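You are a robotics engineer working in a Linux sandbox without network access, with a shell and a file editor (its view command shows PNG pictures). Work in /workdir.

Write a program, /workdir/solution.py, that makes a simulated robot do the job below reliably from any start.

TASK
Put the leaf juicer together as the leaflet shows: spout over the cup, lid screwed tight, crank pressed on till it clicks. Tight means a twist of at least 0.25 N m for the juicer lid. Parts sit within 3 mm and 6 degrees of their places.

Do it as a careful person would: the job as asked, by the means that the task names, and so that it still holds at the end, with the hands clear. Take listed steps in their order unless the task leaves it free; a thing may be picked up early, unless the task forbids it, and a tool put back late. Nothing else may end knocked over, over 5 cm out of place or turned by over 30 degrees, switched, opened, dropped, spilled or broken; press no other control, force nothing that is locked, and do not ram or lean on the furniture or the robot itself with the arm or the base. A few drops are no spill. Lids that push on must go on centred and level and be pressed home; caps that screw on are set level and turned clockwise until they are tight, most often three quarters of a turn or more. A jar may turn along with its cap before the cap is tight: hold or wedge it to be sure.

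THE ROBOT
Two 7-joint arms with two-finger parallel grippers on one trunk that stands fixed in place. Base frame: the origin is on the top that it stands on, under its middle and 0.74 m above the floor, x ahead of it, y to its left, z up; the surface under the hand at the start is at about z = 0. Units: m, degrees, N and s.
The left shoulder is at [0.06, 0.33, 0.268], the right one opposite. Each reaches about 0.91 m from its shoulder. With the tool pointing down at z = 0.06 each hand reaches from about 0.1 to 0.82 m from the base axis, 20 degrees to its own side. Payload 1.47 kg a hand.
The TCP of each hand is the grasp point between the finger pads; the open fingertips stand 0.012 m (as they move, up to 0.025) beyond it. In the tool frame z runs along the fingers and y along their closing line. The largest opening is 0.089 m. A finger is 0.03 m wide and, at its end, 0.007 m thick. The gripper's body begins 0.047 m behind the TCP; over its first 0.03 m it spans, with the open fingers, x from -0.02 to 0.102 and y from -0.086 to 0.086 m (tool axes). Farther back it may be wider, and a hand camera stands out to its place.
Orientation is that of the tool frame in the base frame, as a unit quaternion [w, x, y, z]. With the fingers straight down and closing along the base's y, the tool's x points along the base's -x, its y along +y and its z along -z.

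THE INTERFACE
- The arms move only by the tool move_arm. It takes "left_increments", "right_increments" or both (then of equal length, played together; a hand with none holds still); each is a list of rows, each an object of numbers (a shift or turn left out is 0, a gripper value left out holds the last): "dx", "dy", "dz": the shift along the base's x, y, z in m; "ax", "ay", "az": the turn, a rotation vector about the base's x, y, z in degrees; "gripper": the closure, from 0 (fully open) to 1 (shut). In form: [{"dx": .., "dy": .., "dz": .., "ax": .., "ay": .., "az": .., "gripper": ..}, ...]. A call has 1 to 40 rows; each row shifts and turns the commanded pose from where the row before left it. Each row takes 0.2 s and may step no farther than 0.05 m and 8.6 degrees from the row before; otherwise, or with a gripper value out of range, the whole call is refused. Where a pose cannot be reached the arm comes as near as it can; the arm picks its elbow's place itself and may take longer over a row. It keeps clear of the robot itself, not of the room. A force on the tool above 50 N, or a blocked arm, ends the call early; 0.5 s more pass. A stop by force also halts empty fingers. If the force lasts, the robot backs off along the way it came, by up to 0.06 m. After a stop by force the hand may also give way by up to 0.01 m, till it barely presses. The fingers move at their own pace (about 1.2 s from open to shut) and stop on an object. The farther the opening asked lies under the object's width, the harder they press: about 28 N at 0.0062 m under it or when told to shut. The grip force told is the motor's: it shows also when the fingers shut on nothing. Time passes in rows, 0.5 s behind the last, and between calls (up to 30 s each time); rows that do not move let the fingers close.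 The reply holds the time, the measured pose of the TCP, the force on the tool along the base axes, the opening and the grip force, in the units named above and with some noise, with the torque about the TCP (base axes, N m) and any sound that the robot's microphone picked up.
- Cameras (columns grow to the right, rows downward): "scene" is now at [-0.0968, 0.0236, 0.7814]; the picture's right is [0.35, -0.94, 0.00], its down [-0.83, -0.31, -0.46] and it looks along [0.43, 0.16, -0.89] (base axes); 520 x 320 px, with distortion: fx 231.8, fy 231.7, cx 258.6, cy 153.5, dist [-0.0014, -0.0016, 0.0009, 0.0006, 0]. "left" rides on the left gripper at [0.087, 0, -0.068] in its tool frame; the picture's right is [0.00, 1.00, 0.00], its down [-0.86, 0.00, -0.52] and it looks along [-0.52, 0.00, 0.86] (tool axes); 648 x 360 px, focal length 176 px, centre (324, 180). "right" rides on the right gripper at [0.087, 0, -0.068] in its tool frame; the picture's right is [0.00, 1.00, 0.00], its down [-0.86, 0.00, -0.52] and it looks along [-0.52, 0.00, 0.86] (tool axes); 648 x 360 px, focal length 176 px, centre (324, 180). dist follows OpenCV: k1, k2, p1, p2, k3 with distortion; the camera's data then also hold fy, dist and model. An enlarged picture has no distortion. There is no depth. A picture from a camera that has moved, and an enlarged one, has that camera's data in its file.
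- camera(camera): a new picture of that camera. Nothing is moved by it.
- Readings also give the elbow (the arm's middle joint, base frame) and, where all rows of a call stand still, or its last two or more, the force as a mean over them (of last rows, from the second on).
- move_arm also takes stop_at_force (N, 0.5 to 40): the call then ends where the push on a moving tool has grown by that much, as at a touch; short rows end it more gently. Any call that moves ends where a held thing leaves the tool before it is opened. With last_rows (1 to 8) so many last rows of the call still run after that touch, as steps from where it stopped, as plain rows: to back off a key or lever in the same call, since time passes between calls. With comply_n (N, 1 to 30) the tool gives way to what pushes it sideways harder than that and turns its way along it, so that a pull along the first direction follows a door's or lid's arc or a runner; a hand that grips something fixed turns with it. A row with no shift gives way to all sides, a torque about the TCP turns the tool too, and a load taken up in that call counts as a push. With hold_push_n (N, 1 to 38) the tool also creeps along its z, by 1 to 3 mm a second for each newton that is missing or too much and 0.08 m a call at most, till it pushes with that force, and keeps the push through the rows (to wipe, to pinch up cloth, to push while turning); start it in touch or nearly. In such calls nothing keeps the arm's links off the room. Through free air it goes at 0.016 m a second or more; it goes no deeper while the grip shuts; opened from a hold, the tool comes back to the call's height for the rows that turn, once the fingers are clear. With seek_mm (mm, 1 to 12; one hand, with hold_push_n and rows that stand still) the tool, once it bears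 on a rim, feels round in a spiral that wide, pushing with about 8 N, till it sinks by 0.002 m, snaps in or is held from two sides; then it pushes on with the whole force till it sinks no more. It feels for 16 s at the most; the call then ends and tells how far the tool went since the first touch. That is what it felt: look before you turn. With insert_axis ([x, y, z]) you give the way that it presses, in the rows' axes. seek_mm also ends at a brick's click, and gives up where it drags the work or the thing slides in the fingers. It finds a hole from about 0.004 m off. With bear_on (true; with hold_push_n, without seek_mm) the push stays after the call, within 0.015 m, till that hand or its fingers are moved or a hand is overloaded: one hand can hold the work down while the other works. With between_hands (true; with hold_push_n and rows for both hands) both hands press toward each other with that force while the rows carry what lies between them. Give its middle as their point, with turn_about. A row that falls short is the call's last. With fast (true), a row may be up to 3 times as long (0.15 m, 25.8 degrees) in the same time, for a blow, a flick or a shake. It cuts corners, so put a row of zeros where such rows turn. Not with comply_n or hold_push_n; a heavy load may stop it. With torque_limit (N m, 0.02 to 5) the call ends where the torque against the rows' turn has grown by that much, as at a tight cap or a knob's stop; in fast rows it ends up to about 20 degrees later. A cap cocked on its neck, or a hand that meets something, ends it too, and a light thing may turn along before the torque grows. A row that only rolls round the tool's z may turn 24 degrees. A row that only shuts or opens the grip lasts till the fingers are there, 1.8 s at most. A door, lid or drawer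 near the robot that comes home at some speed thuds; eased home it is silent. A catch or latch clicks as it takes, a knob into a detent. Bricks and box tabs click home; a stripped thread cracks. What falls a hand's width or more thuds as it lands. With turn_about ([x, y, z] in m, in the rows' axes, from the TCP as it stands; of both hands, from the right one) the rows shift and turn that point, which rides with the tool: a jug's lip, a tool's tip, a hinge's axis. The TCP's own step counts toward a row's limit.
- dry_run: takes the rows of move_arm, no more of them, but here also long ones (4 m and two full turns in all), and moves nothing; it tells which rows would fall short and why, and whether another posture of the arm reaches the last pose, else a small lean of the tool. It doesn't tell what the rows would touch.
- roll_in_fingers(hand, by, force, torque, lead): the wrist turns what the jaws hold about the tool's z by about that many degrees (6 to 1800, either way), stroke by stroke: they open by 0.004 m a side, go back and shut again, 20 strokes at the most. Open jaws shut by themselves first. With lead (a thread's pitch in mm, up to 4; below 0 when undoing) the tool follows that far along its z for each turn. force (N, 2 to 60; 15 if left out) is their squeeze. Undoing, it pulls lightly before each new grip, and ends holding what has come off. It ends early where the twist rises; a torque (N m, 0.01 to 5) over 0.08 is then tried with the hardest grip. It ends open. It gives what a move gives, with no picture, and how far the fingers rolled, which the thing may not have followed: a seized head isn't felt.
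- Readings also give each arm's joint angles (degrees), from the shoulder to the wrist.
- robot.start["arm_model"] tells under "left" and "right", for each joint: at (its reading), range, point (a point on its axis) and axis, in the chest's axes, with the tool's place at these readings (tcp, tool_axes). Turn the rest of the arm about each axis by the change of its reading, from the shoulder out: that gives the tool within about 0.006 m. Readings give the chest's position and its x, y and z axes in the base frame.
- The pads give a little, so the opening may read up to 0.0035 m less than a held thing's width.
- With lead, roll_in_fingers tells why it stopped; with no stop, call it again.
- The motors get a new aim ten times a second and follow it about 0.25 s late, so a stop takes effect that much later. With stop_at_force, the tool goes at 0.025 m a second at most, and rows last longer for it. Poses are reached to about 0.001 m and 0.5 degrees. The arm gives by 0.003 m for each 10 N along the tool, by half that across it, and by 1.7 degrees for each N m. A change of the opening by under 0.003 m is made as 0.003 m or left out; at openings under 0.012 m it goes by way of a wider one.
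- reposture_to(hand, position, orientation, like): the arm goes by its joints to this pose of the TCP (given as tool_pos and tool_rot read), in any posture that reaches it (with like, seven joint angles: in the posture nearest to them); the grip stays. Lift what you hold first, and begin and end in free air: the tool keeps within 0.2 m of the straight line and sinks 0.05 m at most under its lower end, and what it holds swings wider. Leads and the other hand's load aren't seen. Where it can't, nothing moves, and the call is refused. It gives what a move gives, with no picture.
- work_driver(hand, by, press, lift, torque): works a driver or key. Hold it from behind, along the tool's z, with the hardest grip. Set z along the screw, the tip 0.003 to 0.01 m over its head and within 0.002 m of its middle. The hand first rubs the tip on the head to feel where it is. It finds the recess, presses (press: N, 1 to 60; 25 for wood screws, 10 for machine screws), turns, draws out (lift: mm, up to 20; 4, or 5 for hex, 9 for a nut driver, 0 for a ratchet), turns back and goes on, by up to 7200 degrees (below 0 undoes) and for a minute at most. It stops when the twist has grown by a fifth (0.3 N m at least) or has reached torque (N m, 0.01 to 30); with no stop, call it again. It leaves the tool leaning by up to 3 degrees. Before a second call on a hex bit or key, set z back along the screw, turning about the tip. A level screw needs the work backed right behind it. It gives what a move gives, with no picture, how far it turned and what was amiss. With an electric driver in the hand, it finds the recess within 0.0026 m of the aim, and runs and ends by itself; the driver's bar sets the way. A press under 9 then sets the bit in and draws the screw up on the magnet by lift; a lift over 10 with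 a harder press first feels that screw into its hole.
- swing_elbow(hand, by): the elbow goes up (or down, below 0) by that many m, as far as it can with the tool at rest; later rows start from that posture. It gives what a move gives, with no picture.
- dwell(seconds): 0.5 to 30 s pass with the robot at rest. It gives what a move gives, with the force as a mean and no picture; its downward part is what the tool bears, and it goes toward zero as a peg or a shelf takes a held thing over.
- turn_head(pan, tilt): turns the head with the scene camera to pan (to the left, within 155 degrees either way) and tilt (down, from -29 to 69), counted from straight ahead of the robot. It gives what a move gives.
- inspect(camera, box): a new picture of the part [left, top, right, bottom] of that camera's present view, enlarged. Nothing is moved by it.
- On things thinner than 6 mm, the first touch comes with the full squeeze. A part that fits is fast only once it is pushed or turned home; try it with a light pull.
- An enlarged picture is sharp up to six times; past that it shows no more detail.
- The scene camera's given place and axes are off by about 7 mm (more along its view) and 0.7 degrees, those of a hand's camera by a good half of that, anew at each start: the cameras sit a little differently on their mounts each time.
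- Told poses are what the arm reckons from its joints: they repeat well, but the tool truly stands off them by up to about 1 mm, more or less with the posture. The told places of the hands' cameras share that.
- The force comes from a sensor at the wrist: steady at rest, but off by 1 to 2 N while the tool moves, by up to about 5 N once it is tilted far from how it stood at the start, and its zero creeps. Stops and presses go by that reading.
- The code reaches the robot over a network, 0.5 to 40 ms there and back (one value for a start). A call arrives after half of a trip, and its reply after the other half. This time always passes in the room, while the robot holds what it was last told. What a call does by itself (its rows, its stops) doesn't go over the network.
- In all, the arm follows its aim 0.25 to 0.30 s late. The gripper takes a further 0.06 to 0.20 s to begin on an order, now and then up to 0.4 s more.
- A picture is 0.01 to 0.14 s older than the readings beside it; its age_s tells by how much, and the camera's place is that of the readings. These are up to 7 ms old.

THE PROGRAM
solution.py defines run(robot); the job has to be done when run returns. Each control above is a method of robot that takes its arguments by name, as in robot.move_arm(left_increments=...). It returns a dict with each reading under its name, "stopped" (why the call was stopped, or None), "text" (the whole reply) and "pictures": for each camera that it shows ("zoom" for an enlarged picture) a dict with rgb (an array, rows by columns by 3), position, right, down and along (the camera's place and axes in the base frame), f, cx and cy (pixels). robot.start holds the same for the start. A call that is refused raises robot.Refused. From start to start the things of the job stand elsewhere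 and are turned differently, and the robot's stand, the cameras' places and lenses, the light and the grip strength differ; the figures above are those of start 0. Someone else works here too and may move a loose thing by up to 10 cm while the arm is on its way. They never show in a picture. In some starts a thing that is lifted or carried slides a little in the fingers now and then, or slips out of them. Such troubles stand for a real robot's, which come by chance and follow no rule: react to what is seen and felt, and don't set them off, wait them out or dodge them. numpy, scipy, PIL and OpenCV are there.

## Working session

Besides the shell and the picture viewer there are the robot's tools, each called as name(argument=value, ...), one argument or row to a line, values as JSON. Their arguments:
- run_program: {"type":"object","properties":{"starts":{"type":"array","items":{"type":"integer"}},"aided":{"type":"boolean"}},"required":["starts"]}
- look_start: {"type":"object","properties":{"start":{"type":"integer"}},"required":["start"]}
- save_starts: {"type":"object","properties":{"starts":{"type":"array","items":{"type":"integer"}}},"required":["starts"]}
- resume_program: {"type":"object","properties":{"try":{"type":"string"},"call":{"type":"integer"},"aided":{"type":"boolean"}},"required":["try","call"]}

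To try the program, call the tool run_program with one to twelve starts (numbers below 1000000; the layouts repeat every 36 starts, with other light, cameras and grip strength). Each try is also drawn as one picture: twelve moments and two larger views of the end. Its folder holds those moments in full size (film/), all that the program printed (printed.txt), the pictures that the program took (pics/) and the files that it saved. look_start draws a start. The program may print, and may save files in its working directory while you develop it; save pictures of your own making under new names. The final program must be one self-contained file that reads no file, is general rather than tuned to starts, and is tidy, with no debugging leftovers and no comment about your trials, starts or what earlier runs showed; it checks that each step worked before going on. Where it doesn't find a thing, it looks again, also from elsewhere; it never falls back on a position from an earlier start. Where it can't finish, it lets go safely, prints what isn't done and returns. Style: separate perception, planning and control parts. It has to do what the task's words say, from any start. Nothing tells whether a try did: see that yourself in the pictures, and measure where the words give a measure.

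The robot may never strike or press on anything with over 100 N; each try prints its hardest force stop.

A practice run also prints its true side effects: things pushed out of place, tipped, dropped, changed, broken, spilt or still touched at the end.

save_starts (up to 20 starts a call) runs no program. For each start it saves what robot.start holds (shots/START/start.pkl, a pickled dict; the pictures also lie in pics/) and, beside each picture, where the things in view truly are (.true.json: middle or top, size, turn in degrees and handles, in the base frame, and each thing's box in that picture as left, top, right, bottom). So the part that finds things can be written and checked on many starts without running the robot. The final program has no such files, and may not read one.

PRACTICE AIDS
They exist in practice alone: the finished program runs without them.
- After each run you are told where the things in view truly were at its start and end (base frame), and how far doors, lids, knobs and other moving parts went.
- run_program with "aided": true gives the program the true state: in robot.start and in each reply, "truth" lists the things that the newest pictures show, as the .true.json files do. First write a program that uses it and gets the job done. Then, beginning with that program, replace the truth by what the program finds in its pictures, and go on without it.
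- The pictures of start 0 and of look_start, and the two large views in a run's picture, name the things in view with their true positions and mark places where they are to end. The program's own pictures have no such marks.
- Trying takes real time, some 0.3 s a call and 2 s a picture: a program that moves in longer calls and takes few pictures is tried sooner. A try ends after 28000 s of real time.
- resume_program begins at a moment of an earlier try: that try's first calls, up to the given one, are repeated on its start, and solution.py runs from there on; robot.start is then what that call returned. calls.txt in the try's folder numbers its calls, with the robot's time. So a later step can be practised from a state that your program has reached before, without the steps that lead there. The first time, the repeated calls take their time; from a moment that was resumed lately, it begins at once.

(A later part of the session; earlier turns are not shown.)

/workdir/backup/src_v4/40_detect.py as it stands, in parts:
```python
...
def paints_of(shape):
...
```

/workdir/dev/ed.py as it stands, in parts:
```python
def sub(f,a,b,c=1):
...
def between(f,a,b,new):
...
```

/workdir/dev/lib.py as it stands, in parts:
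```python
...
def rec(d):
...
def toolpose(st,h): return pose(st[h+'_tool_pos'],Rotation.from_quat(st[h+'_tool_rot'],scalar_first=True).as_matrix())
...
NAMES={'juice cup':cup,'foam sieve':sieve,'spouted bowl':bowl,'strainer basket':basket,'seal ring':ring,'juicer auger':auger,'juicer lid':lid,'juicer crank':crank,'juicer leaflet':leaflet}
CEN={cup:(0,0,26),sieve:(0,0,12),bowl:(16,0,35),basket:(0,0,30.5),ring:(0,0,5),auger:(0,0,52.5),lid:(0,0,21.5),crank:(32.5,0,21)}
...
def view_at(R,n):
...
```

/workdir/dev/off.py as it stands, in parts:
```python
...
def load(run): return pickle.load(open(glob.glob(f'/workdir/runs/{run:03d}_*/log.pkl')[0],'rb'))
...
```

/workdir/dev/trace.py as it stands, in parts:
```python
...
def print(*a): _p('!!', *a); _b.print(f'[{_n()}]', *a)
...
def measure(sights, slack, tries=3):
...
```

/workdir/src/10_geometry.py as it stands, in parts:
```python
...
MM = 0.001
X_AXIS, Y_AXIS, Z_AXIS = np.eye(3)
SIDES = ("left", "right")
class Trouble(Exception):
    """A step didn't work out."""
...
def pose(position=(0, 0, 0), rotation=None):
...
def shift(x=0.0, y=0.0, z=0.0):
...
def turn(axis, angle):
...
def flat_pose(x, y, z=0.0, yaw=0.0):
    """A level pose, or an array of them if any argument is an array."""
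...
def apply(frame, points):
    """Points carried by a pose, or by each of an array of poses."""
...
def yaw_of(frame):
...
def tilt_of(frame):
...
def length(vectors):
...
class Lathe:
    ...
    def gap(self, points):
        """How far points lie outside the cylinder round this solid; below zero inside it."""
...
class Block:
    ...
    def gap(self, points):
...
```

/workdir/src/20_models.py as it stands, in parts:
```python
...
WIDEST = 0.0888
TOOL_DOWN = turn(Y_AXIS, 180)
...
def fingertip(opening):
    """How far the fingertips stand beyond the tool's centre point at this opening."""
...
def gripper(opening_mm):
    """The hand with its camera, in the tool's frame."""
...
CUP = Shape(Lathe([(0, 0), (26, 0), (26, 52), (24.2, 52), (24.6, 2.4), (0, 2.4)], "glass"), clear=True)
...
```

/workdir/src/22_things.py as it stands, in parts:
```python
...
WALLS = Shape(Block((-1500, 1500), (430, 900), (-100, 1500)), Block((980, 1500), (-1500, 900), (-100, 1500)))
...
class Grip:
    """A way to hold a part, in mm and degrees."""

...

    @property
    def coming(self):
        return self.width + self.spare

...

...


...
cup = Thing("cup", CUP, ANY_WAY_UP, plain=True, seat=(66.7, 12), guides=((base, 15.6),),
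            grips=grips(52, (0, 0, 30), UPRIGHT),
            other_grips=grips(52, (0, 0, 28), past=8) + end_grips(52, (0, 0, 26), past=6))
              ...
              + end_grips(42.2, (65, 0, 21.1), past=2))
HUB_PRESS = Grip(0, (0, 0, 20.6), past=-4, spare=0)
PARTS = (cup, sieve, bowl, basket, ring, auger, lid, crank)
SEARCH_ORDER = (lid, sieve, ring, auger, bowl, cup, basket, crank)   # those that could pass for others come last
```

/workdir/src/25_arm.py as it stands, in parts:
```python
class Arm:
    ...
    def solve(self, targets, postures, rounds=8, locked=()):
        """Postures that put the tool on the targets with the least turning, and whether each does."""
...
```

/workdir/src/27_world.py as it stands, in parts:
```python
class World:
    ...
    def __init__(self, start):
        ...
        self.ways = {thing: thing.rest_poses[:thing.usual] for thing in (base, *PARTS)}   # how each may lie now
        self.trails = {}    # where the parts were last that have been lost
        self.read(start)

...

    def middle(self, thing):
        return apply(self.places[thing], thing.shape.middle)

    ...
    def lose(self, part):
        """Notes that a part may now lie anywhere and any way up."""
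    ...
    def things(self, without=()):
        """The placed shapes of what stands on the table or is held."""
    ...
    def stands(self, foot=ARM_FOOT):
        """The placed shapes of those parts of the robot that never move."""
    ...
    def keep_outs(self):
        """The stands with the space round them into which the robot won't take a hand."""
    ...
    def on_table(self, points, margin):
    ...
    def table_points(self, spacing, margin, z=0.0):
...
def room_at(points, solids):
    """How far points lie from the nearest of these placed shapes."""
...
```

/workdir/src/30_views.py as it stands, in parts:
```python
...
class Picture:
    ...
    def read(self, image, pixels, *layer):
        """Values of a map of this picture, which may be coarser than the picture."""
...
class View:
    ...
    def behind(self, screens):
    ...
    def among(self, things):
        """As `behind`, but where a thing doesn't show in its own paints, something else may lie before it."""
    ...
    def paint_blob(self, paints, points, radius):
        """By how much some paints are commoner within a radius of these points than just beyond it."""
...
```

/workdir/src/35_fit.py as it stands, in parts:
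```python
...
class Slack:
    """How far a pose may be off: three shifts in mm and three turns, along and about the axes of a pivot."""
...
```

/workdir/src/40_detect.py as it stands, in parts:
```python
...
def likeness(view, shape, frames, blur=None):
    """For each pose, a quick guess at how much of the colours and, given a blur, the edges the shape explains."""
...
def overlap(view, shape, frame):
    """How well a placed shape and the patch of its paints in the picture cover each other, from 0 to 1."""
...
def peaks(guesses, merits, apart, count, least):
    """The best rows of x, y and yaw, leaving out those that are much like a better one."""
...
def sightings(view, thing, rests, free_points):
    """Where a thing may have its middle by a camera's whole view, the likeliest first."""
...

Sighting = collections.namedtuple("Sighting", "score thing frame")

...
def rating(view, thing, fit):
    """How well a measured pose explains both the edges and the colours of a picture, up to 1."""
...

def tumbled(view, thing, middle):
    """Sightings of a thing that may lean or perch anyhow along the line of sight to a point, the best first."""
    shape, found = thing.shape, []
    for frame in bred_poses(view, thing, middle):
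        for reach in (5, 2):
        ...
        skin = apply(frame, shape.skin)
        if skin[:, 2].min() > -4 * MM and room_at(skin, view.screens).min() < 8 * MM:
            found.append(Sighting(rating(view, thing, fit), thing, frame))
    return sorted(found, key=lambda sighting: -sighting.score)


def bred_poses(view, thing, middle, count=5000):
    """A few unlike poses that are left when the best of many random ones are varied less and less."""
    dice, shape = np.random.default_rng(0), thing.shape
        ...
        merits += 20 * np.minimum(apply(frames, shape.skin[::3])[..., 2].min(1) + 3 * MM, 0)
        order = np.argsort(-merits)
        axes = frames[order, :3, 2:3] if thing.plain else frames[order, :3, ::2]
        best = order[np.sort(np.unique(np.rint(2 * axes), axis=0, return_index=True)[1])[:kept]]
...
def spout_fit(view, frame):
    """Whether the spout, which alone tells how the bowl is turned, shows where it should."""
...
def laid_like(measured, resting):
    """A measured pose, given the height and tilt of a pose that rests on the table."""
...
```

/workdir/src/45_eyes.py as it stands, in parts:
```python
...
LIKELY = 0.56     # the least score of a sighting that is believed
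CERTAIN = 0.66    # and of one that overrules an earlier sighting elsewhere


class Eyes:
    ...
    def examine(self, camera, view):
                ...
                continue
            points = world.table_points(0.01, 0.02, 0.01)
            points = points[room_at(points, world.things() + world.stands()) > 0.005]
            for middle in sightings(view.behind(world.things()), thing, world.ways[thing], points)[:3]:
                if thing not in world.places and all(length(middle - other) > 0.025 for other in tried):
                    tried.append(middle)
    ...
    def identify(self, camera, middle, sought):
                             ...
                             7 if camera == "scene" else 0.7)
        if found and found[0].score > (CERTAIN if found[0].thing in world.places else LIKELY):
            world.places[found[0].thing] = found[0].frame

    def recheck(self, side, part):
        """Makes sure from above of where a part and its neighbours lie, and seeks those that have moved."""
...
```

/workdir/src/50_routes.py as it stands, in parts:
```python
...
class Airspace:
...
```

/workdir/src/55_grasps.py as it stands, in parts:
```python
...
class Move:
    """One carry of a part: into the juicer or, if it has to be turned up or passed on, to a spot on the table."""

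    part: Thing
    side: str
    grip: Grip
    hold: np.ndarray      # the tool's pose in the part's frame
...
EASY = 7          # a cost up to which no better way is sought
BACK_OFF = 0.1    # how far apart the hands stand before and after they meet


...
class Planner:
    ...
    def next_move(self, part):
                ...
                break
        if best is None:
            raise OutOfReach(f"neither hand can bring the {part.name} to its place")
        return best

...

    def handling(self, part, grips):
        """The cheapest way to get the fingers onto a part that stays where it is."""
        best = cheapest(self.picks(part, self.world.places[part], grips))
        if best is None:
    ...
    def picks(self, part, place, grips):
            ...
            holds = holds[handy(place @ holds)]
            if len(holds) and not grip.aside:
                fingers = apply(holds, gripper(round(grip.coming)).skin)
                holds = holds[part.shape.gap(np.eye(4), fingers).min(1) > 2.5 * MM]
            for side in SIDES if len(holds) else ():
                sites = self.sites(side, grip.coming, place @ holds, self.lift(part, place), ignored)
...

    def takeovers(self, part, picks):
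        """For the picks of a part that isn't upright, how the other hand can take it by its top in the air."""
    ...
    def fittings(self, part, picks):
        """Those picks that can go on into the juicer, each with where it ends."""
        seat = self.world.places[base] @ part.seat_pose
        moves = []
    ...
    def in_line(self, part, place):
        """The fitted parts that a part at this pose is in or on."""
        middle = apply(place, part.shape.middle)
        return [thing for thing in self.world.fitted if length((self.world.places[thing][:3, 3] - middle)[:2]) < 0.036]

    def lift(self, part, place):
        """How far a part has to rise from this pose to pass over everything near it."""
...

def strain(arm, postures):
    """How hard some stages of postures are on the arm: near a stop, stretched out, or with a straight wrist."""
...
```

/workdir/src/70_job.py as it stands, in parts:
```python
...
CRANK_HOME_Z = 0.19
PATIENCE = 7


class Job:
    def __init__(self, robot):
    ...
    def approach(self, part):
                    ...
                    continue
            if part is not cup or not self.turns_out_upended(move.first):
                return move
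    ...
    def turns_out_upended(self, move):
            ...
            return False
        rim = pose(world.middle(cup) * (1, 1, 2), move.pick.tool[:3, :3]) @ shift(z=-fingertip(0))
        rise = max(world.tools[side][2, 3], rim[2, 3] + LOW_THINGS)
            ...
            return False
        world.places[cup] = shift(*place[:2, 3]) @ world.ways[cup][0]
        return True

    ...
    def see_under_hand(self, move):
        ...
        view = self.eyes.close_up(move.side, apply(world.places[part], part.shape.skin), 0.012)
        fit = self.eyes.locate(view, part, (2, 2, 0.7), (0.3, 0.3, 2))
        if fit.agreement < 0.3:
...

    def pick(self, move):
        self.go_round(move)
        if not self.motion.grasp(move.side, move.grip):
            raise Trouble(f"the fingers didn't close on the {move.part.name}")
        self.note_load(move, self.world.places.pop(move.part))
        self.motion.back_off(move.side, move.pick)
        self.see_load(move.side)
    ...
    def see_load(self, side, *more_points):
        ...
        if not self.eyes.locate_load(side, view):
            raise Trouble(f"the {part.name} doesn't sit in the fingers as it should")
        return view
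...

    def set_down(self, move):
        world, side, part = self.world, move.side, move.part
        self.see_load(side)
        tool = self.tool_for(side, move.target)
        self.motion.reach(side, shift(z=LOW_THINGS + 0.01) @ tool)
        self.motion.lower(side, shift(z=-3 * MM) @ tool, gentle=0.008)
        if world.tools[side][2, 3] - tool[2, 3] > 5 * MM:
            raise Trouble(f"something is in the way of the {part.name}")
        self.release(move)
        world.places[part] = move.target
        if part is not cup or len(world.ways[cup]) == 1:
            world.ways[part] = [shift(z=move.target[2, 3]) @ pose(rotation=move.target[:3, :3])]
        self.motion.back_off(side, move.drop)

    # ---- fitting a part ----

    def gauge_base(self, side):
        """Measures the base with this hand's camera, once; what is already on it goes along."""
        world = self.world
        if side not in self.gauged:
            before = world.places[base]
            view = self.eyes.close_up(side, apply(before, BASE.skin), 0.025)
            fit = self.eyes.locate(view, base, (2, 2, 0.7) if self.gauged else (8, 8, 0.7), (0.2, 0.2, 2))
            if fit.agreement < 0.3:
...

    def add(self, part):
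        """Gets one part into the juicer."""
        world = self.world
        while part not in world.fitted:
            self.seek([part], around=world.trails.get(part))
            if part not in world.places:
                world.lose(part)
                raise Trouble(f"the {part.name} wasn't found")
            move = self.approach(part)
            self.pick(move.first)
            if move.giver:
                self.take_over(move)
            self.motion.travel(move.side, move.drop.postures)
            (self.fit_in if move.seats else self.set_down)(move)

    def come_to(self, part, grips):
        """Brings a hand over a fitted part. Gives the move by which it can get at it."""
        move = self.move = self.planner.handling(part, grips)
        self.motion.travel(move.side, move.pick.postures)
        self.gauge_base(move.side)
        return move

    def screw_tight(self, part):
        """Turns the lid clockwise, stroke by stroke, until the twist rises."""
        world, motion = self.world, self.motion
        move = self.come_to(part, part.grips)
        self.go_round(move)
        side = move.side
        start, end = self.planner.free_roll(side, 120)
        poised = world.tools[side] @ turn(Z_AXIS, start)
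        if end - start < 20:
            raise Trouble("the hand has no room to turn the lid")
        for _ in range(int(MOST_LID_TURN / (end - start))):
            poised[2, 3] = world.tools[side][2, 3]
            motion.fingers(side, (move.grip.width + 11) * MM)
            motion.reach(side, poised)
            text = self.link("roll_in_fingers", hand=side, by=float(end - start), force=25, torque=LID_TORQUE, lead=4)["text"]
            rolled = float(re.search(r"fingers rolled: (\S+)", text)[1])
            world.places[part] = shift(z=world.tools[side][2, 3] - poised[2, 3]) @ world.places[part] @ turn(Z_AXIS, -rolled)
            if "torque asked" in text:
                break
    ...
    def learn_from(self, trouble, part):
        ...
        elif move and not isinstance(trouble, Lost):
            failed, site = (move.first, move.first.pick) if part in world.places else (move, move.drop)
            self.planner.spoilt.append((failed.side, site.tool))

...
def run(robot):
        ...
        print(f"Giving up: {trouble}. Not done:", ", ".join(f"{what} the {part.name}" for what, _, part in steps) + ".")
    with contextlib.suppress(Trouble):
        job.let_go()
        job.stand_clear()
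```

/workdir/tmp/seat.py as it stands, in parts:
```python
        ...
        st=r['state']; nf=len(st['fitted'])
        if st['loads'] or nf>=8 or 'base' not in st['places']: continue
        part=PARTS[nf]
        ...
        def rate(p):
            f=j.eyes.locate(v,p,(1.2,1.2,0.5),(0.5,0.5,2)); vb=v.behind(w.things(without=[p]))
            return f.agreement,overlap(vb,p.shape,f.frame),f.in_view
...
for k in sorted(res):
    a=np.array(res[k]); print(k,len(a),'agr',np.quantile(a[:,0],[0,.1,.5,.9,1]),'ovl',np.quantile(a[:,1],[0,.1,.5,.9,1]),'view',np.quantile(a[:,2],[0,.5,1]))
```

```bash
cd /workdir; python3 - <<'E'
s=open('tmp/seat.py').read()
s=s.replace("vb=v.behind(w.things(without=[p]))","vb=v.among(w.things(without=[p]))")
s=s.replace("        if st['loads'] or nf>=8","""        if nf==0 and st['loads'] and list(st['loads'].values())[0][0]=='cup' and 'base' in st['places'] and R[n-2][0]=='reposture_to' and length((toolpose(R[n-1][2],k['camera'])-st['places']['base'])[:2,3])<0.12:
            j,v=view_at(R,n); w=j.world; scr=w.things(without=[base,leaflet]); w.loads.clear(); w.places[base]=j.eyes.locate(v,base,(8,8,0.7),(0.2,0.2,2)).frame; v=v.behind(scr); w.places[cup]=w.places[base]@cup.seat_pose
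            f=j.eyes.locate(v,cup,(1.2,1.2,0.5),(0.5,0.5,2)); res['cup','out'].append((f.agreement,overlap(v.among(w.things(without=[cup])),CUP,f.frame),f.in_view))
        if st['loads'] or nf>=8""")
s=s.replace("'view',np.quantile(a[:,2],[0,.5,1])","'mean',np.quantile(a[:,:2].mean(1),[0,.1,.5,.9,1])")
open('tmp/seat.py','w').write(s)
E
python3 tmp/seat.py 'runs/02[2-7]_*'
```

```text
('auger', 'in') 31 agr [0.73 0.83 0.89 0.93 0.93] ovl [0.26 0.44 0.59 0.69 0.71] mean [0.6  0.66 0.74 0.79 0.8 ]
('auger', 'out') 32 agr [0.17 0.22 0.26 0.32 0.39] ovl [0.01 0.02 0.07 0.16 0.28] mean [0.1  0.13 0.16 0.22 0.29]
('basket', 'in') 32 agr [0.6  0.7  0.79 0.89 0.91] ovl [0.62 0.7  0.84 0.9  0.91] mean [0.7  0.72 0.81 0.86 0.88]
('basket', 'out') 33 agr [0.29 0.35 0.4  0.47 0.56] ovl [0.   0.02 0.17 0.47 0.54] mean [0.16 0.21 0.28 0.47 0.55]
('bowl', 'in') 33 agr [0.81 0.84 0.89 0.92 0.94] ovl [0.53 0.68 0.82 0.9  0.92] mean [0.69 0.77 0.87 0.89 0.91]
('bowl', 'out') 33 agr [0.1  0.17 0.33 0.45 0.5 ] ovl [0.   0.   0.   0.02 0.1 ] mean [0.06 0.09 0.18 0.23 0.27]
('crank', 'in') 27 agr [0.66 0.74 0.84 0.88 0.89] ovl [0.63 0.72 0.76 0.82 0.85] mean [0.69 0.72 0.8  0.83 0.86]
('crank', 'out') 15 agr [0.09 0.13 0.2  0.25 0.26] ovl [0.01 0.01 0.03 0.05 0.14] mean [0.05 0.08 0.12 0.14 0.15]
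('cup', 'in') 33 agr [0.56 0.6  0.69 0.74 0.77] ovl [0.25 0.33 0.47 0.52 0.59] mean [0.45 0.5  0.56 0.61 0.66]
('cup', 'out') 33 agr [0.4  0.41 0.45 0.5  0.88] ovl [0.   0.   0.   0.02 0.3 ] mean [0.2  0.21 0.23 0.26 0.44]
('lid', 'in') 15 agr [0.7  0.74 0.85 0.88 0.9 ] ovl [0.75 0.78 0.84 0.88 0.9 ] mean [0.76 0.78 0.84 0.87 0.87]
('lid', 'out') 31 agr [0.19 0.2  0.27 0.36 0.44] ovl [0.   0.   0.   0.01 0.24] mean [0.09 0.1  0.14 0.21 0.25]
('seal ring', 'in') 32 agr [0.74 0.78 0.88 0.94 0.96] ovl [0.81 0.82 0.85 0.88 0.91] mean [0.78 0.82 0.87 0.91 0.93]
('seal ring', 'out') 32 agr [0.32 0.36 0.43 0.5  0.61] ovl [0.   0.   0.01 0.05 0.25] mean [0.16 0.18 0.23 0.28 0.38]
('sieve', 'in') 33 agr [0.66 0.69 0.78 0.85 0.9 ] ovl [0.6  0.67 0.74 0.78 0.8 ] mean [0.67 0.69 0.76 0.81 0.82]
('sieve', 'out') 33 agr [0.2  0.23 0.27 0.36 0.41] ovl [0.   0.01 0.01 0.02 0.03] mean [0.11 0.12 0.14 0.19 0.21]
```

```bash
cd /workdir; cat > tmp/knock.py <<'E'
exec(open('/workdir/dev/lib.py').read())
for d in sorted(glob.glob(sys.argv[1])):
    f=open(d+'/rec.pkl','rb'); tr={}; st=None
    while True:
        try: n,kw,r=pickle.load(f)
        except EOFError: break
        if not isinstance(r,dict): continue
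        st=r.get('state',st); t=r.get('truth')
        for x in (t['things'] if isinstance(t,dict) else t or []): tr[x['name']]=x
    out=[]
    for nm,x in tr.items():
        if nm in NAMES and NAMES[nm].name in st['fitted']:
            th=NAMES[nm]; out.append('%s %.0f/%d'%(th.name,1000*length(apply(st['places']['base']@th.seat_pose,np.array(CEN[th])*MM)-x['centre']),x['tilt']))
    print(d,out)
E
python3 tmp/knock.py 'runs/029_*'; ls runs/029_start12; cat runs/028_start36/printed.txt | head -40
```

```text
runs/029_start12 []
runs/029_start15 []
runs/029_start2 ['cup 1/0', 'sieve 1/0', 'bowl 1/0', 'basket 1/0', 'seal ring 0/0']
runs/029_start20 ['cup 1/0']
runs/029_start24 ['cup 2/0', 'sieve 2/0']
runs/029_start4 ['cup 1/0', 'sieve 2/0']
runs/029_start7 ['cup 2/0', 'sieve 1/0', 'bowl 0/0', 'basket 2/0', 'seal ring 1/0']
runs/029_start9 ['cup 2/0', 'sieve 1/0', 'bowl 1/0', 'basket 2/0', 'seal ring 1/0']
calls.txt
film
film.png
pics
printed.txt
rec.pkl
solution.py
trace.txt
[129] DROP sieve [610.3 355.7 190. ] yaw -6 tilt 0.5
[129] Trouble: the sieve slipped out of the fingers.
[152] DROP sieve [724.5 347.1 170. ] yaw -8 tilt 0.1
[152] Trouble: the sieve slipped out of the fingers.
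[205] DROP bowl [328.3 212.4 166.3] yaw 69 tilt 0.9
[205] Trouble: the bowl slipped out of the fingers.
[231] DROP bowl [375.7 174.4 234.5] yaw -20 tilt 72.2
[231] Trouble: the bowl slipped out of the fingers.
[251] Trouble: the bowl doesn't sit in the fingers as it should.
[254] Trouble: the bowl doesn't sit in the fingers as it should.
[257] Trouble: the bowl doesn't sit in the fingers as it should.
[260] Trouble: the bowl doesn't sit in the fingers as it should.
[263] Trouble: the bowl doesn't sit in the fingers as it should.
[267] Trouble: the bowl doesn't sit in the fingers as it should.
[267] Giving up: the bowl doesn't sit in the fingers as it should. Not done: put in the bowl, put in the basket, put in the seal ring, put in the auger, put in the lid, screw tight the lid, put in the crank, press home the crank.
[271] cpu 38.1
```

```bash
cd /workdir; cat > tmp/e1.py <<'E'
exec(open('dev/ed.py').read())
f='src/22_things.py'
sub(f,'''    @property
    def seat_pose(self):''','''    def rests_at(self, frame):
        """Whether this pose is one in which it lies freely on the table."""
        return any((abs(frame[2] - rest[2]) < (0.01, 0.01, 0.01, MM)).all() for rest in self.rest_poses)

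    @property
    def seat_pose(self):''')
sub(f,'''HUB_PRESS = Grip(0, (0, 0, 20.6), past=-4, spare=0)
''','''HUB_PRESS = Grip(0, (0, 0, 20.6), past=-4, spare=0)
SHUT_FINGERS = Grip(0, (0, 0, 0), spare=0)
''')
f='src/27_world.py'
sub(f,"self.trails = {}    # where the parts were last that have been lost","self.trails = {}    # where the parts were last that have got away and not been in a hand since")
sub(f,'''    def middle(self, thing):''','''    def seat(self, part):
        return self.places[base] @ part.seat_pose

    def middle(self, thing):''')
f='src/40_detect.py'
sub(f,'''Sighting = collections''','''def stray_sightings(view, thing, points):
    """Those of some points round which a thing's paints stand out, whatever way it lies."""
    radius = thing.shape.radius
    return peaks(points, view.paint_blob(paints_of(thing.shape), points, 0.6 * radius), 1.2 * radius, 2, 0.1)


Sighting = collections''')
sub(f,'''def tumbled(view, thing, middle):
    """Sightings of a thing that may lean or perch anyhow along the line of sight to a point, the best first."""
    shape, found = thing.shape, []
    for frame in bred_poses(view, thing, middle):''','''def tumbled(view, thing, middle, ways):
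    """Sightings of a thing that leans or perches somewhere along the line of sight to a point.

    Having more freedom than those of a thing that lies flat, they get a lower score for the same likeness.
    """
    shape, found = thing.shape, []
    for frame in bred_poses(view, thing, middle, tilt_of(np.array(ways))):''')
sub(f,'''            found.append(Sighting(rating(view, thing, fit), thing, frame))
    return sorted(found, key=lambda sighting: -sighting.score)


def bred_poses(view, thing, middle, count=5000):
    """A few unlike poses that are left when the best of many random ones are varied less and less."""''','''            found.append(Sighting(rating(view, thing, fit) - 0.06, thing, frame))
    return found


def bred_poses(view, thing, middle, tilts, count=5000):
    """A few unlike poses that are left when the best of many random ones are varied less and less.

    Each is tilted within a right angle of one of these tilts.
    """''')
sub(f,'''        order = np.argsort(-merits)
''','''        order = np.argsort((abs(tilt_of(frames)[:, None] - tilts).min(1) > 90) - merits)
''')
f='src/45_eyes.py'
sub(f,'''CERTAIN = 0.66    # and of one that overrules an earlier sighting elsewhere
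''','''CERTAIN = 0.66    # and of one that overrules an earlier sighting elsewhere
FLAWLESS = 0.76   # and of one beyond which no other is sought
''')
between(f,'''            points = world.table_points(0.01, 0.02, 0.01)''','''                if thing not in world.places and all''','''            things = world.things()
            points = world.table_points(0.01, 0.02, 0.01)
            points = points[room_at(points, things + world.stands()) > 0.005]
            middles = sightings(view.behind(things), thing, world.ways[thing], points)[:3]
            if thing in world.trails:
                perches = np.vstack([points, *(apply(frame, shape.skin) for shape, frame in things)]) + 0.01 * Z_AXIS
                middles[1:1] = stray_sightings(view.among(things), thing, perches[length(perches - world.trails[thing]) < 0.4])
            for middle in middles:
''')
between(f,'''        if found and found[0].score > (CERTAIN''','''    def recheck(''','''        if sought in world.trails and not (found and found[0].score > FLAWLESS):
            found += tumbled(view.among(world.things()), sought, middle, world.ways[sought])
        best = max(found, key=lambda sighting: sighting.score, default=None)
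        if best and best.score > (CERTAIN if best.thing in world.places else LIKELY):
            world.places[best.thing] = best.frame

    def sees_seated(self, side, part):
        """Whether a part is in its seat although no hand has set it there."""
        seat = self.world.seat(part)
        view = self.close_up(side, apply(seat, part.shape.skin), 0.02).among(self.world.things(without=[part]))
        fit = measure([(view, part.shape)], Slack(seat, (1.2, 1.2, 0.5), (0.5, 0.5, 2)))
        return rating(view, part, fit) > (0.8 if part.shape.clear else 1) * LIKELY

''')
E
python3 tmp/e1.py; cat dev/ed.py; sed -n 75,125p src/45_eyes.py
```

```text
def sub(f,a,b,c=1):
    f='/workdir/'+f; s=open(f).read(); assert a in s,(f,a); open(f,'w').write(s.replace(a,b) if c==0 else s.replace(a,b,c))
def between(f,a,b,new):
    f='/workdir/'+f; s=open(f).read(); i=s.index(a); j=s.index(b,i) if b else len(s); open(f,'w').write(s[:i]+new+s[j:])
        support = sum(in_batches(functools.partial(support_in, *sight), shifts, 1000) for sight in sights)
        slack = Slack(np.eye(4), (5, 5, 5), (0.5, 0.5, 0.5), pivot=CAMERA_MOUNT)
        fit = max((refine(sights, slack, np.r_[shifts[index] @ CAMERA_MOUNT[:3, :3], 0, 0, 0], (8, 5, 3, 2, 1.5, 1.5))
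                   for index in np.argsort(-support)[:3]), key=lambda fit: fit.agreement)
        self.lenses[side].correction = inverse(CAMERA_MOUNT) @ inverse(fit.frame) @ CAMERA_MOUNT
        return fit.agreement > 0.6

    def find_leaflet(self, views):
        table = self.world.table
        spots = apply(table, grid(np.arange(-0.7, 0.7, 0.04), np.arange(0, 0.43, 0.04), [0]))
        found = search(views, leaflet, leaflet.rest_poses[0], spots, 0.04, yaw_of(table) + np.arange(-30, 31, 15))
        merits = [merit for merit, _ in found] + [0, 0]
        if merits[0] > max(0.6, 1.7 * merits[1]):
            slack = Slack(found[0][1], (12, 12, 0.1), (0.01, 0.01, 3))
            self.world.places[leaflet] = measure([(view, LEAFLET) for view in views], slack).frame

    def examine(self, camera, view):
        """Searches a camera's present view for the things whose places aren't known."""
        world, tried = self.world, []
        for thing in (base, *world.loose_parts()):
            if thing in world.places:
                continue
            things = world.things()
            points = world.table_points(0.01, 0.02, 0.01)
            points = points[room_at(points, things + world.stands()) > 0.005]
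            middles = sightings(view.behind(things), thing, world.ways[thing], points)[:3]
            if thing in world.trails:
                perches = np.vstack([points, *(apply(frame, shape.skin) for shape, frame in things)]) + 0.01 * Z_AXIS
                middles[1:1] = stray_sightings(view.among(things), thing, perches[length(perches - world.trails[thing]) < 0.4])
            for middle in middles:
                if thing not in world.places and all(length(middle - other) > 0.025 for other in tried):
                    tried.append(middle)
                    self.identify(camera, middle, thing)

    def identify(self, camera, middle, sought):
        """Looks closely at where a thing seems to have its middle, and enters what truly lies there."""
        world = self.world
        rivals = [base] if sought is base else world.loose_parts()
        view = self.close_up(camera, middle[None], sought.shape.radius + 0.035)
        found = explanations(view.behind(world.things()), middle, {thing: world.ways[thing] for thing in rivals},
                             7 if camera == "scene" else 0.7)
        if sought in world.trails and not (found and found[0].score > FLAWLESS):
            found += tumbled(view.among(world.things()), sought, middle, world.ways[sought])
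        best = max(found, key=lambda sighting: sighting.score, default=None)
        if best and best.score > (CERTAIN if best.thing in world.places else LIKELY):
            world.places[best.thing] = best.frame

    def sees_seated(self, side, part):
        """Whether a part is in its seat although no hand has set it there."""
        seat = self.world.seat(part)
        view = self.close_up(side, apply(seat, part.shape.skin), 0.02).among(self.world.things(without=[part]))
```

```bash
cd /workdir; cat > tmp/e2.py <<'E'
exec(open('dev/ed.py').read())
f='src/40_detect.py'
sub(f,'''        if skin[:, 2].min() > -4 * MM and room_at(skin, view.screens).min() < 8 * MM:''',
'''        if skin[:, 2].min() > -4 * MM and np.minimum(skin[:, 2], room_at(skin, view.screens)).min() < 8 * MM:''')
f='src/55_grasps.py'
sub(f,'''    """One carry of a part: into the juicer or, if it has to be turned up or passed on, to a spot on the table."""
''','''    """One carry of a part: into the juicer or, if it has to be turned up or passed on, to a spot on the table.

    With shut fingers for its grip, it is a push from the first site to the second.
    """
''')
sub(f,'''BACK_OFF = 0.1    # how far apart the hands stand before and after they meet
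''','''HARD = 16         # and one beyond which the part is rather pushed to where there is more room
SHOVE = 0.04      # how far it is then pushed
BACK_OFF = 0.1    # how far apart the hands stand before and after they meet
''')
sub(f,'''                break
        if best is None:
            raise OutOfReach(f"neither hand can bring''','''                break
        if best is None or best.cost > HARD:
            best = cheapest([best, *self.shoves(part, place)])
        if best is None:
            raise OutOfReach(f"neither hand can bring''')
between(f,'''            if len(holds) and not grip.aside:''','''            for side in SIDES if len(holds)''','''            if not grip.aside:
                holds = np.array([hold for hold in holds if slips_round(part, place, hold, grip.coming)])
''')
sub(f,'''    def takeovers(self''','''    def shoves(self, part, place):
        """Level pushes with shut fingers that take a part away from what hems it in."""
        world, moves = self.world, []
        skin, middle, lift = apply(place, part.shape.skin), world.middle(part), self.lift(part, place)
        solids = world.things(without=[part]) + world.keep_outs() + [(WALLS, world.table)]
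        for heading in range(0, 360, 20):
            way = flat_pose(0, 0, 0, heading)[:3, 0]
            rooms = room_at(skin + np.linspace(0, SHOVE, 6)[:, None, None] * way, solids).min(1)
            if rooms.min() < min(rooms[0], 0) - MM or rooms[-1] < rooms[0] + 0.01 or not world.on_table([middle + SHOVE * way], 0.06):
                continue
            touch = middle - ((middle - skin) @ way).max() * way
            tools = flat_pose(*touch[:2], max(middle[2] - 0.015, 4 * MM) + fingertip(0), heading + np.arange(0, 360, 90)) @ TOOL_DOWN
            for side in SIDES:
                starts = self.sites(side, 0, pose(-0.024 * way) @ tools, lift, [])
                middles, ends = (self.sites(side, 0, pose((far - 0.01) * way) @ tools, lift, [part]) for far in (SHOVE / 3, SHOVE))
                moves += [Move(part, side, SHUT_FINGERS, None, start, end,
                               cost=HARD + start.cost + end.cost + 100 * (SHOVE + rooms[0] - rooms[-1]))
                          for start, between, end in zip(starts, middles, ends) if start and between and end]
        return moves

    def takeovers(self''')
sub(f,"seat = self.world.places[base] @ part.seat_pose","seat = self.world.seat(part)")
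between(f,'''        """The fitted parts that a part at this pose is in or on."""''','''    def lift(''','''        """The fitted parts that a part at this pose is in or on."""
        return [thing for thing in self.world.fitted
                if tilt_of(place) < 15 and length((self.world.places[thing] - place)[:2, 3]) < 8 * MM]

''')
sub(f,'''def strain(arm''','''def slips_round(part, place, hold, opening_mm):
    """Whether the open hand can come straight down to a hold without touching the part."""
    hand, tools = gripper(round(opening_mm)), flat_pose(0, 0, np.array([0, 0.015, 0.03, 0.05])) @ place @ hold
    return (part.shape.gap(place, apply(tools, hand.skin)).min() > 2.5 * MM
            and hand.gap(np.eye(4), apply(np.linalg.solve(tools, place), part.shape.skin)).min() > 2.5 * MM)


def strain(arm''')

f='src/70_job.py'
sub(f,'''            if part is not cup or not self.turns_out_upended(move.first):''','''            if part is not cup or move.grip is SHUT_FINGERS or not self.turns_out_upended(move.first):''')
sub(f,'''        rim = pose(world.middle(cup) * (1, 1, 2), move.pick.tool[:3, :3]) @ shift(z=-fingertip(0))''',
'''        rim = pose(world.middle(cup) + CUP.middle, move.pick.tool[:3, :3]) @ shift(z=-fingertip(0))''')
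sub(f,'''        world.places[cup] = shift(*place[:2, 3]) @ world.ways[cup][0]
''','''        world.places[cup] = place @ pose(2 * CUP.middle) @ turn(X_AXIS, 180)
''')
between(f,'''        fit = self.eyes.locate(view, part, (2, 2, 0.7), (0.3, 0.3, 2))''','''    def pick(''','''        flat = part.rests_at(world.places[part])
        fit = self.eyes.locate(view, part, *(((2, 2, 0.7), (0.3, 0.3, 2)) if flat else ((4, 4, 5), (3, 3, 3))))
        if fit.agreement < 0.3:
            world.lose(part)
            raise Lost(f"the {part.name} isn't under the hand")
        if part is bowl and move.seats and spout_fit(view, fit.frame).agreement < 0.55:
            raise Trouble("the spout isn't where it seemed to be")
        world.places[part] = laid_like(fit.frame, world.places[part]) if flat else fit.frame

    def shove(self, move):
        """Pushes a part gently aside, after which it has to be found anew."""
        motion, side = self.motion, move.side
        motion.reach(side, move.pick.entry)
        if motion.lower(side, move.pick.tool):
            raise Trouble(f"the fingers didn't get behind the {move.part.name}")
        self.world.lose(move.part)
        motion.glide(side, move.drop.tool, 0.005, stop_at_force=6)
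        motion.back_off(side, move.drop)

''')
sub(f,'''            raise Trouble(f"the fingers didn't close on the {move.part.name}")
        self.note_load(move, self.world.places.pop(move.part))
''','''            self.world.lose(move.part)
            raise Trouble(f"the fingers didn't close on the {move.part.name}")
        self.world.trails.pop(move.part, None)
        self.note_load(move, self.world.places.pop(move.part))
''')
between(f,'''    def set_down(self''','''    # ---- fitting''','''    def set_down(self, move):
        """Puts a part down on the table; by feel alone if it has swung round in the fingers."""
        world, side, part = self.world, move.side, move.part
        try:
            self.see_load(side)
            doubt = 0
        except Askew:
            doubt = part.shape.radius
        tool = self.tool_for(side, move.target)
        self.motion.reach(side, shift(z=LOW_THINGS + 0.01) @ tool)
        self.motion.lower(side, shift(z=-3 * MM - doubt) @ tool, gentle=0.008 + 2 * doubt)
        if world.tools[side][2, 3] - tool[2, 3] > 5 * MM + doubt:
            raise Trouble(f"something is in the way of the {part.name}")
        self.release(move)
        world.places[part] = move.target
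        if doubt:
            self.motion.fingers(side, WIDEST)
            world.lose(part)
        elif part is not cup or len(world.ways[cup]) == 1:
            world.ways[part] = [shift(z=move.target[2, 3]) @ pose(rotation=move.target[:3, :3])]
        self.motion.back_off(side, move.drop)

''')
sub(f,'''            raise Trouble(f"the {part.name} doesn't sit in the fingers as it should")''','''            raise Askew(f"the {part.name} doesn't sit in the fingers as it should")''')
sub(f,'''class Job:''','''class Askew(Trouble):
    """A part is in the fingers, but it isn't known how."""


class Job:''')
between(f,'''    def add(self, part):''','''    def come_to(''','''    def add(self, part):
        """Gets one part into the juicer."""
        world = self.world
        for _ in range(MOST_MOVES):
            if part not in world.places and self.fell_into_place(part):
                break
            self.seek([part], around=world.trails.get(part))
            if part not in world.places:
                world.lose(part)
                raise Trouble(f"the {part.name} wasn't found")
            move = self.approach(part)
            if move.grip is SHUT_FINGERS:
                self.shove(move)
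                continue
            self.pick(move.first)
            if move.giver:
                self.take_over(move)
            self.motion.travel(move.side, move.drop.postures)
            if move.seats:
                self.fit_in(move)
                break
            self.set_down(move)
        else:
            raise OutOfReach(f"the {part.name} doesn't come within easy reach")
        self.inspect(self.move.side, part, part.seat[1] * MM)
        world.fitted.append(part)

    def fell_into_place(self, part):
        """Looks whether a part that got away over the juicer has landed in its seat."""
        world = self.world
        if part not in world.trails or length((world.trails[part] - world.seat(part)[:3, 3])[:2]) > 0.04:
            return False
        world.places[part] = world.seat(part)
        try:
            side = self.come_to(part, part.grips).side
        finally:
            del world.places[part]
        self.motion.fingers(side, WIDEST)
        if self.eyes.sees_seated(side, part):
            world.places[part] = world.seat(part)
        return part in world.places

''')
sub(f,'''        self.motion.back_off(side, move.drop)
        self.inspect(side, part, part.seat[1] * MM)
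        world.fitted.append(part)
''','''        self.motion.back_off(side, move.drop)
''')
sub(f,'''        world, side, part = self.world, move.side, move.part
        self.gauge_base(side)''','''        world, side, part = self.world, move.side, move.part
        self.gauge_base(side)''')
sub(f,"PATIENCE = 7\n","MOST_MOVES = 6         # with one part at a go\nPATIENCE = 7\n")
E
python3 tmp/e2.py; grep -n "def come_to" -A8 src/70_job.py; cat tmp/plan.py
```

```text
413:    def come_to(self, part, grips):
414-        """Brings a hand over a fitted part. Gives the move by which it can get at it."""
415-        move = self.move = self.planner.handling(part, grips)
416-        self.motion.travel(move.side, move.pick.postures)
417-        self.gauge_base(move.side)
418-        return move
419-
420-    def screw_tight(self, part):
421-        """Turns the lid clockwise, stroke by stroke, until the twist rises."""
exec(open('/workdir/dev/lib.py').read())
rooms=pickle.load(open('tmp/rooms.pkl','rb'))
def world_for(s):
    st,tr=shot(s); w=World(st); F,LF,B=rooms.get(s+36,rooms[s])
    if s==0: LF=None; B=rooms[0][2]
    if s in (18,30,34): return None
    if s==5: B=rooms[5][2]; LF=rooms[5][1]
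    w.table=F; w.places[leaflet]=truepose(tr['juicer leaflet']) if 'juicer leaflet' in tr else LF; w.places[base]=B
    for n,t in tr.items():
        if 'leaflet' not in n: w.places[NAMES[n]]=truepose(t)
    return w
def simulate(s,verbose=False):
    w=world_for(s)
    if w is None: return
    A=Airspace(w); P=Planner(w,A); log=[]; t0=time.time()
    class L:
        def __call__(self,c,hand=None,like=None,**k):
            w.postures[hand]=np.radians(like); w.tools[hand]=w.arms[hand].tools(w.postures[hand][None])[0]; legs.append(hand[0]); return {'stopped':None}
    M=Motion(L(),w,A); M.check_loads=lambda:None
    for part in PARTS:
        if part not in w.places: log.append(part.name+'?'); w.places[part]=w.places[base]@part.seat_pose; w.fitted.append(part); continue
        for k in range(8):
            legs=[]
            try:
                m=P.next_move(part); w.openings[m.side]=WIDEST
                try: M.travel(m.side,m.pick.postures,m.drop.postures)
                except NoWay: P.spoilt.append((m.side,m.pick.tool)); log.append('noway'); continue
                w.loads[m.side]=(part,inverse(m.hold)); del w.places[part]; w.openings[m.side]=m.grip.width*MM
                M.travel(m.side,m.drop.postures); del w.loads[m.side]; w.places[part]=m.target
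                log.append(f"{part.name[:3]}{'' if m.seats else '*%d'%m.grip.pitch}:{''.join(legs)} {m.pick.cost:.1f}/{m.drop.cost:.1f}")
                if m.seats: break
            except Trouble as e:
                log.append(f'{part.name} FAIL {e}'); w.loads.clear(); w.places[part]=w.places[base]@part.seat_pose; break
        w.fitted.append(part)
    print(s,f'{time.time()-t0:.0f}s',' | '.join(log),flush=True)
if __name__=='__main__':
    for s in eval(sys.argv[1]): simulate(s)
```

```bash
cd /workdir; cat > tmp/e3.py <<'E'
exec(open('dev/ed.py').read())
f='src/55_grasps.py'
sub(f,'''    def handling(self, part, grips):
        """The cheapest way to get the fingers onto a part that stays where it is."""
        best = cheapest(self.picks(part, self.world.places[part], grips))''','''    def handling(self, part, grips):
        """The cheapest way to get the fingers onto a part in the juicer."""
        best = cheapest(self.picks(part, self.world.places.get(part, self.world.seat(part)), grips))''')
f='src/70_job.py'
between(f,'''        world.places[part] = world.seat(part)
        try:''','''    def come_to(''','''        with contextlib.suppress(Trouble):
            side = self.come_to(part, part.grips).side
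            self.motion.fingers(side, WIDEST)
            if self.eyes.sees_seated(side, part):
                world.places[part] = world.seat(part)
        return part in world.places

''')
sub(f,'"""Brings a hand over a fitted part. Gives the move by which it can get at it."""','"""Brings a hand over a part in the juicer. Gives the move by which it can get at it."""')
sub(f,'''            failed, site = (move.first, move.first.pick) if part in world.places else (move, move.drop)
''','''            failed, site = (move, move.drop) if world.loads else (move.first, move.first.pick)
''')
E
python3 tmp/e3.py; (timeout 550 python3 tmp/plan.py "range(0,36,3)" > tmp/plan_a.txt 2>&1 &) ; timeout 550 python3 tmp/dropplan.py "[1,63,125,269,121,124,186,201,278,295]"; sleep 20; cat tmp/plan_a.txt
```

```text
1 16 lid tilt 0 [0.1  0.22] [(5, 'base'), (29, 'cup')] FAIL 1.2s
63 8 sieve tilt 90 [-0.    0.28] [(4, 'lfoot'), (170, 'base')] FAIL 0.2s
125 16 lid tilt 0 [0.09 0.23] [(13, 'base'), (13, 'lfoot')] FAIL 0.9s
269 33 bowl tilt 90 [0.82 0.16] [(25, 'leaflet'), (92, 'wall')] FAIL 0.2s
121 10 crank tilt 0 [0.27 0.32] [(19, 'base'), (77, 'cup')] left p-25 r0 stage 0 10.0 1.9s
124 28 crank tilt 0 [ 0.18 -0.35] [(17, 'rfoot'), (151, 'leaflet')] right p65 r0 stage 0 12.9 0.7s
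186 27 cup tilt 90 [ 0.16 -0.23] [(5, 'base'), (45, 'rfoot')] pass left p90 r90 stage 0 14.5 1.9s
201 10 crank tilt 90 [0.27 0.31] [(2, 'base'), (59, 'cup')] left p90 r90 stage 89 15.3 2.5s
278 25 basket tilt 0 [0.15 0.31] [(3, 'lfoot'), (87, 'base')] FAIL 1.4s
295 22 seal ring tilt 0 [ 0.05 -0.24] [(3, 'rfoot'), (72, 'base')] left p45 r0 stage 0 10.4 1.1s
0 5s cup:lrl 0.0/0.0 | sie:ll 0.0/0.0 | bow:lrr 0.0/0.0 | bas:rlll 1.1/0.4 | sea:lrr 0.0/0.0 | aug:rlll 0.1/0.0 | lid:ll 0.0/0.0 | cra*65:rrr 0.4/1.1 | cra:rll 0.0/0.0
3 9s cup:lrrl 0.0/5.3 | sie:ll 0.0/5.1 | bow:ll 0.0/0.1 | bas:ll 0.0/0.0 | sea:lrrrrrr 0.1/0.4 | aug:lrr 0.0/0.2 | lid:rr 0.6/0.7 | cra*65:rrrrr 0.4/1.1 | cra:rlllrll 0.0/0.0
6 5s cup:rr 0.4/0.4 | sie:rr 0.0/0.1 | bow:lrr 0.0/0.1 | bas:lrr 0.4/0.4 | sea:lrr 0.0/0.0 | aug:rrr 0.2/0.0 | lid:rr 0.0/0.0 | cra*65:rrrr 0.4/1.1 | cra:lrr 0.0/0.0
9 6s cup:rr 0.0/0.1 | sie:rr 0.0/0.1 | bow:lrr 0.0/0.1 | bas:rr 0.0/0.0 | sea:rrlll 1.1/0.0 | aug:ll 0.0/0.0 | lid:lrrr 0.0/0.0 | cra*65:rrr 3.1/1.2 | cra:lrrr 0.0/0.0
```

```bash
cd /workdir; cat > tmp/shv.py <<'E'
exec(open('/workdir/tmp/dropplan.py').read().split("if __name__")[0])
for seed in eval(sys.argv[1]):
    s,w,part,near=case(seed); A=Airspace(w); P=Planner(w,A); place=w.places[part]; world=w; self=P
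    print(seed,part.name,w.middle(part),near,'base',w.places[base][:2,3],yaw_of(w.places[base]),'cup',w.places[cup][:2,3], [p.name for p in w.fitted])
    skin, middle, lift = apply(place, part.shape.skin), world.middle(part), self.lift(part, place)
    solids = world.things(without=[part]) + world.keep_outs() + [(WALLS, world.table)]
    for heading in range(0, 360, 20):
        way = flat_pose(0, 0, 0, heading)[:3, 0]
        rooms = room_at(skin + np.linspace(0, SHOVE, 6)[:, None, None] * way, solids).min(1)
        touch = middle - ((middle - skin) @ way).max() * way
        tools = flat_pose(*touch[:2], max(middle[2] - 0.015, 4 * MM) + fingertip(0), heading + np.arange(0, 360, 90)) @ TOOL_DOWN
        print(heading,(rooms*1000).round(),(1000*P.hand_room(0,pose(-0.024*way)@tools,w.things()+[(WALLS,w.table)])).round(),[[None if x is None else round(x.cost,1) for x in P.sites(side,0,pose(-0.024*way)@tools,lift,[])] for side in SIDES])
E
python3 tmp/shv.py "[1,63,125,278]"; cat tmp/plan_a.txt | tail -8
```

```text
1 lid [0.1  0.22 0.02] [(5, 'base'), (29, 'cup')] base [0.19 0.27] -87.94160820470412 cup [0.19 0.2 ] ['cup', 'sieve', 'bowl', 'basket', 'seal ring', 'auger']
0 [  5.  -0.  -1.  -1.  -2. -10.] [-21. -12. -21. -32.] [[None, None, None, None], [None, None, None, None]]
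20 [ 5. -0. -1. -1. -1. -2.] [ -2.  -3.  -2. -31.] [[None, None, None, None], [None, None, None, None]]
40 [ 5.  1. -1. -1. -1. -4.] [ 8. 10.  5.  4.] [[None, None, None, None], [np.float64(3.3), np.float64(1.9), np.float64(4.2), np.float64(4.1)]]
60 [ 5.  2. -0. -1. -1. -3.] [ 8. 10.  7. 10.] [[None, None, None, None], [np.float64(1.6), np.float64(2.1), np.float64(2.8), np.float64(2.1)]]
80 [  5.   3.   2.  -3.  -9. -15.] [ 8. 10. -8. 10.] [[None, None, None, None], [np.float64(3.0), np.float64(2.3), None, np.float64(2.3)]]
100 [  5.   6.   2.  -6. -14. -22.] [  3.  10. -11.  10.] [[None, None, None, None], [np.float64(3.4), np.float64(2.5), None, np.float64(2.5)]]
120 [  5.   8.   2.  -6. -14. -22.] [-3. -6. -3. -6.] [[None, None, None, None], [None, None, None, None]]
140 [  5.  10.   3.  -3. -10. -16.] [-6. -6. -6. -6.] [[None, None, None, None], [None, None, None, None]]
160 [ 5. 12.  7.  3. -1. -4.] [-10.  -6. -10.  -6.] [[None, None, None, None], [None, None, None, None]]
180 [ 5. 12. 12. 11. 10. 10.] [-7. -6. -7. -6.] [[None, None, None, None], [None, None, None, None]]
200 [ 5. 12. 18. 19. 21. 23.] [ -6. -14.  -6. -14.] [[None, None, None, None], [None, None, None, None]]
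220 [ 5. 11. 17. 23. 30. 35.] [ -6. -20.  -6. -20.] [[None, None, None, None], [None, None, None, None]]
240 [ 5.  9. 13. 17. 21. 26.] [-7. -6. -7. -6.] [[None, None, None, None], [None, None, None, None]]
260 [ 5.  6.  8. 10. 11. 13.] [-14. -13. -14. -23.] [[None, None, None, None], [None, None, None, None]]
280 [5. 4. 3. 2. 2. 2.] [-39. -58. -39. -22.] [[None, None, None, None], [None, None, None, None]]
300 [ 5.  2. -0. -1. -1. -1.] [-38. -58. -38. -58.] [[None, None, None, None], [None, None, None, None]]
320 [ 5.  1. -1. -1. -1. -1.] [-50. -45. -50. -45.] [[None, None, None, None], [None, None, None, None]]
340 [ 5. -0. -1. -1. -1. -8.] [-38. -25. -38. -32.] [[None, None, None, None], [None, None, None, None]]
0 5s cup:lrl 0.0/0.0 | sie:ll 0.0/0.0 | bow:lrr 0.0/0.0 | bas:rlll 1.1/0.4 | sea:lrr 0.0/0.0 | aug:rlll 0.1/0.0 | lid:ll 0.0/0.0 | cra*65:rrr 0.4/1.1 | cra:rll 0.0/0.0
3 9s cup:lrrl 0.0/5.3 | sie:ll 0.0/5.1 | bow:ll 0.0/0.1 | bas:ll 0.0/0.0 | sea:lrrrrrr 0.1/0.4 | aug:lrr 0.0/0.2 | lid:rr 0.6/0.7 | cra*65:rrrrr 0.4/1.1 | cra:rlllrll 0.0/0.0
6 5s cup:rr 0.4/0.4 | sie:rr 0.0/0.1 | bow:lrr 0.0/0.1 | bas:lrr 0.4/0.4 | sea:lrr 0.0/0.0 | aug:rrr 0.2/0.0 | lid:rr 0.0/0.0 | cra*65:rrrr 0.4/1.1 | cra:lrr 0.0/0.0
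9 6s cup:rr 0.0/0.1 | sie:rr 0.0/0.1 | bow:lrr 0.0/0.1 | bas:rr 0.0/0.0 | sea:rrlll 1.1/0.0 | aug:ll 0.0/0.0 | lid:lrrr 0.0/0.0 | cra*65:rrr 3.1/1.2 | cra:lrrr 0.0/0.0
12 10s cup:rlr 0.1/0.0 | sie:rr 0.0/0.0 | bow:rll 0.0/0.0 | bas:ll 0.0/0.0 | sea:ll 0.0/0.0 | aug:ll 0.1/0.0 | lid*25:ll 2.5/0.4 | lid:ll 0.0/0.0 | cra*90:rll 0.0/0.0 | cra*65:lrrr 0.4/1.1 | cra:lrrlr 0.4/0.5
15 6s cup:lrl 0.0/0.1 | sie:lrr 0.0/0.1 | bow:lrr 0.0/0.1 | bas:rrrrr 3.9/0.4 | sea:rr 0.0/0.0 | aug:rrr 0.0/0.0 | lid:rr 0.0/0.0 | cra*65:rrr 0.4/1.1 | cra:lrrr 0.0/0.0Traceback (most recent call last):
  File "/workdir/tmp/shv.py", line 3, in <module>
    s,w,part,near=case(seed); A=Airspace(w); P=Planner(w,A); place=w.places[part]; world=w; self=P
                  ~~~~^^^^^^
  File "<string>", line 5, in case
  File "<string>", line 4, in world_for
AttributeError: 'numpy.ndarray' object has no attribute 'get'
```

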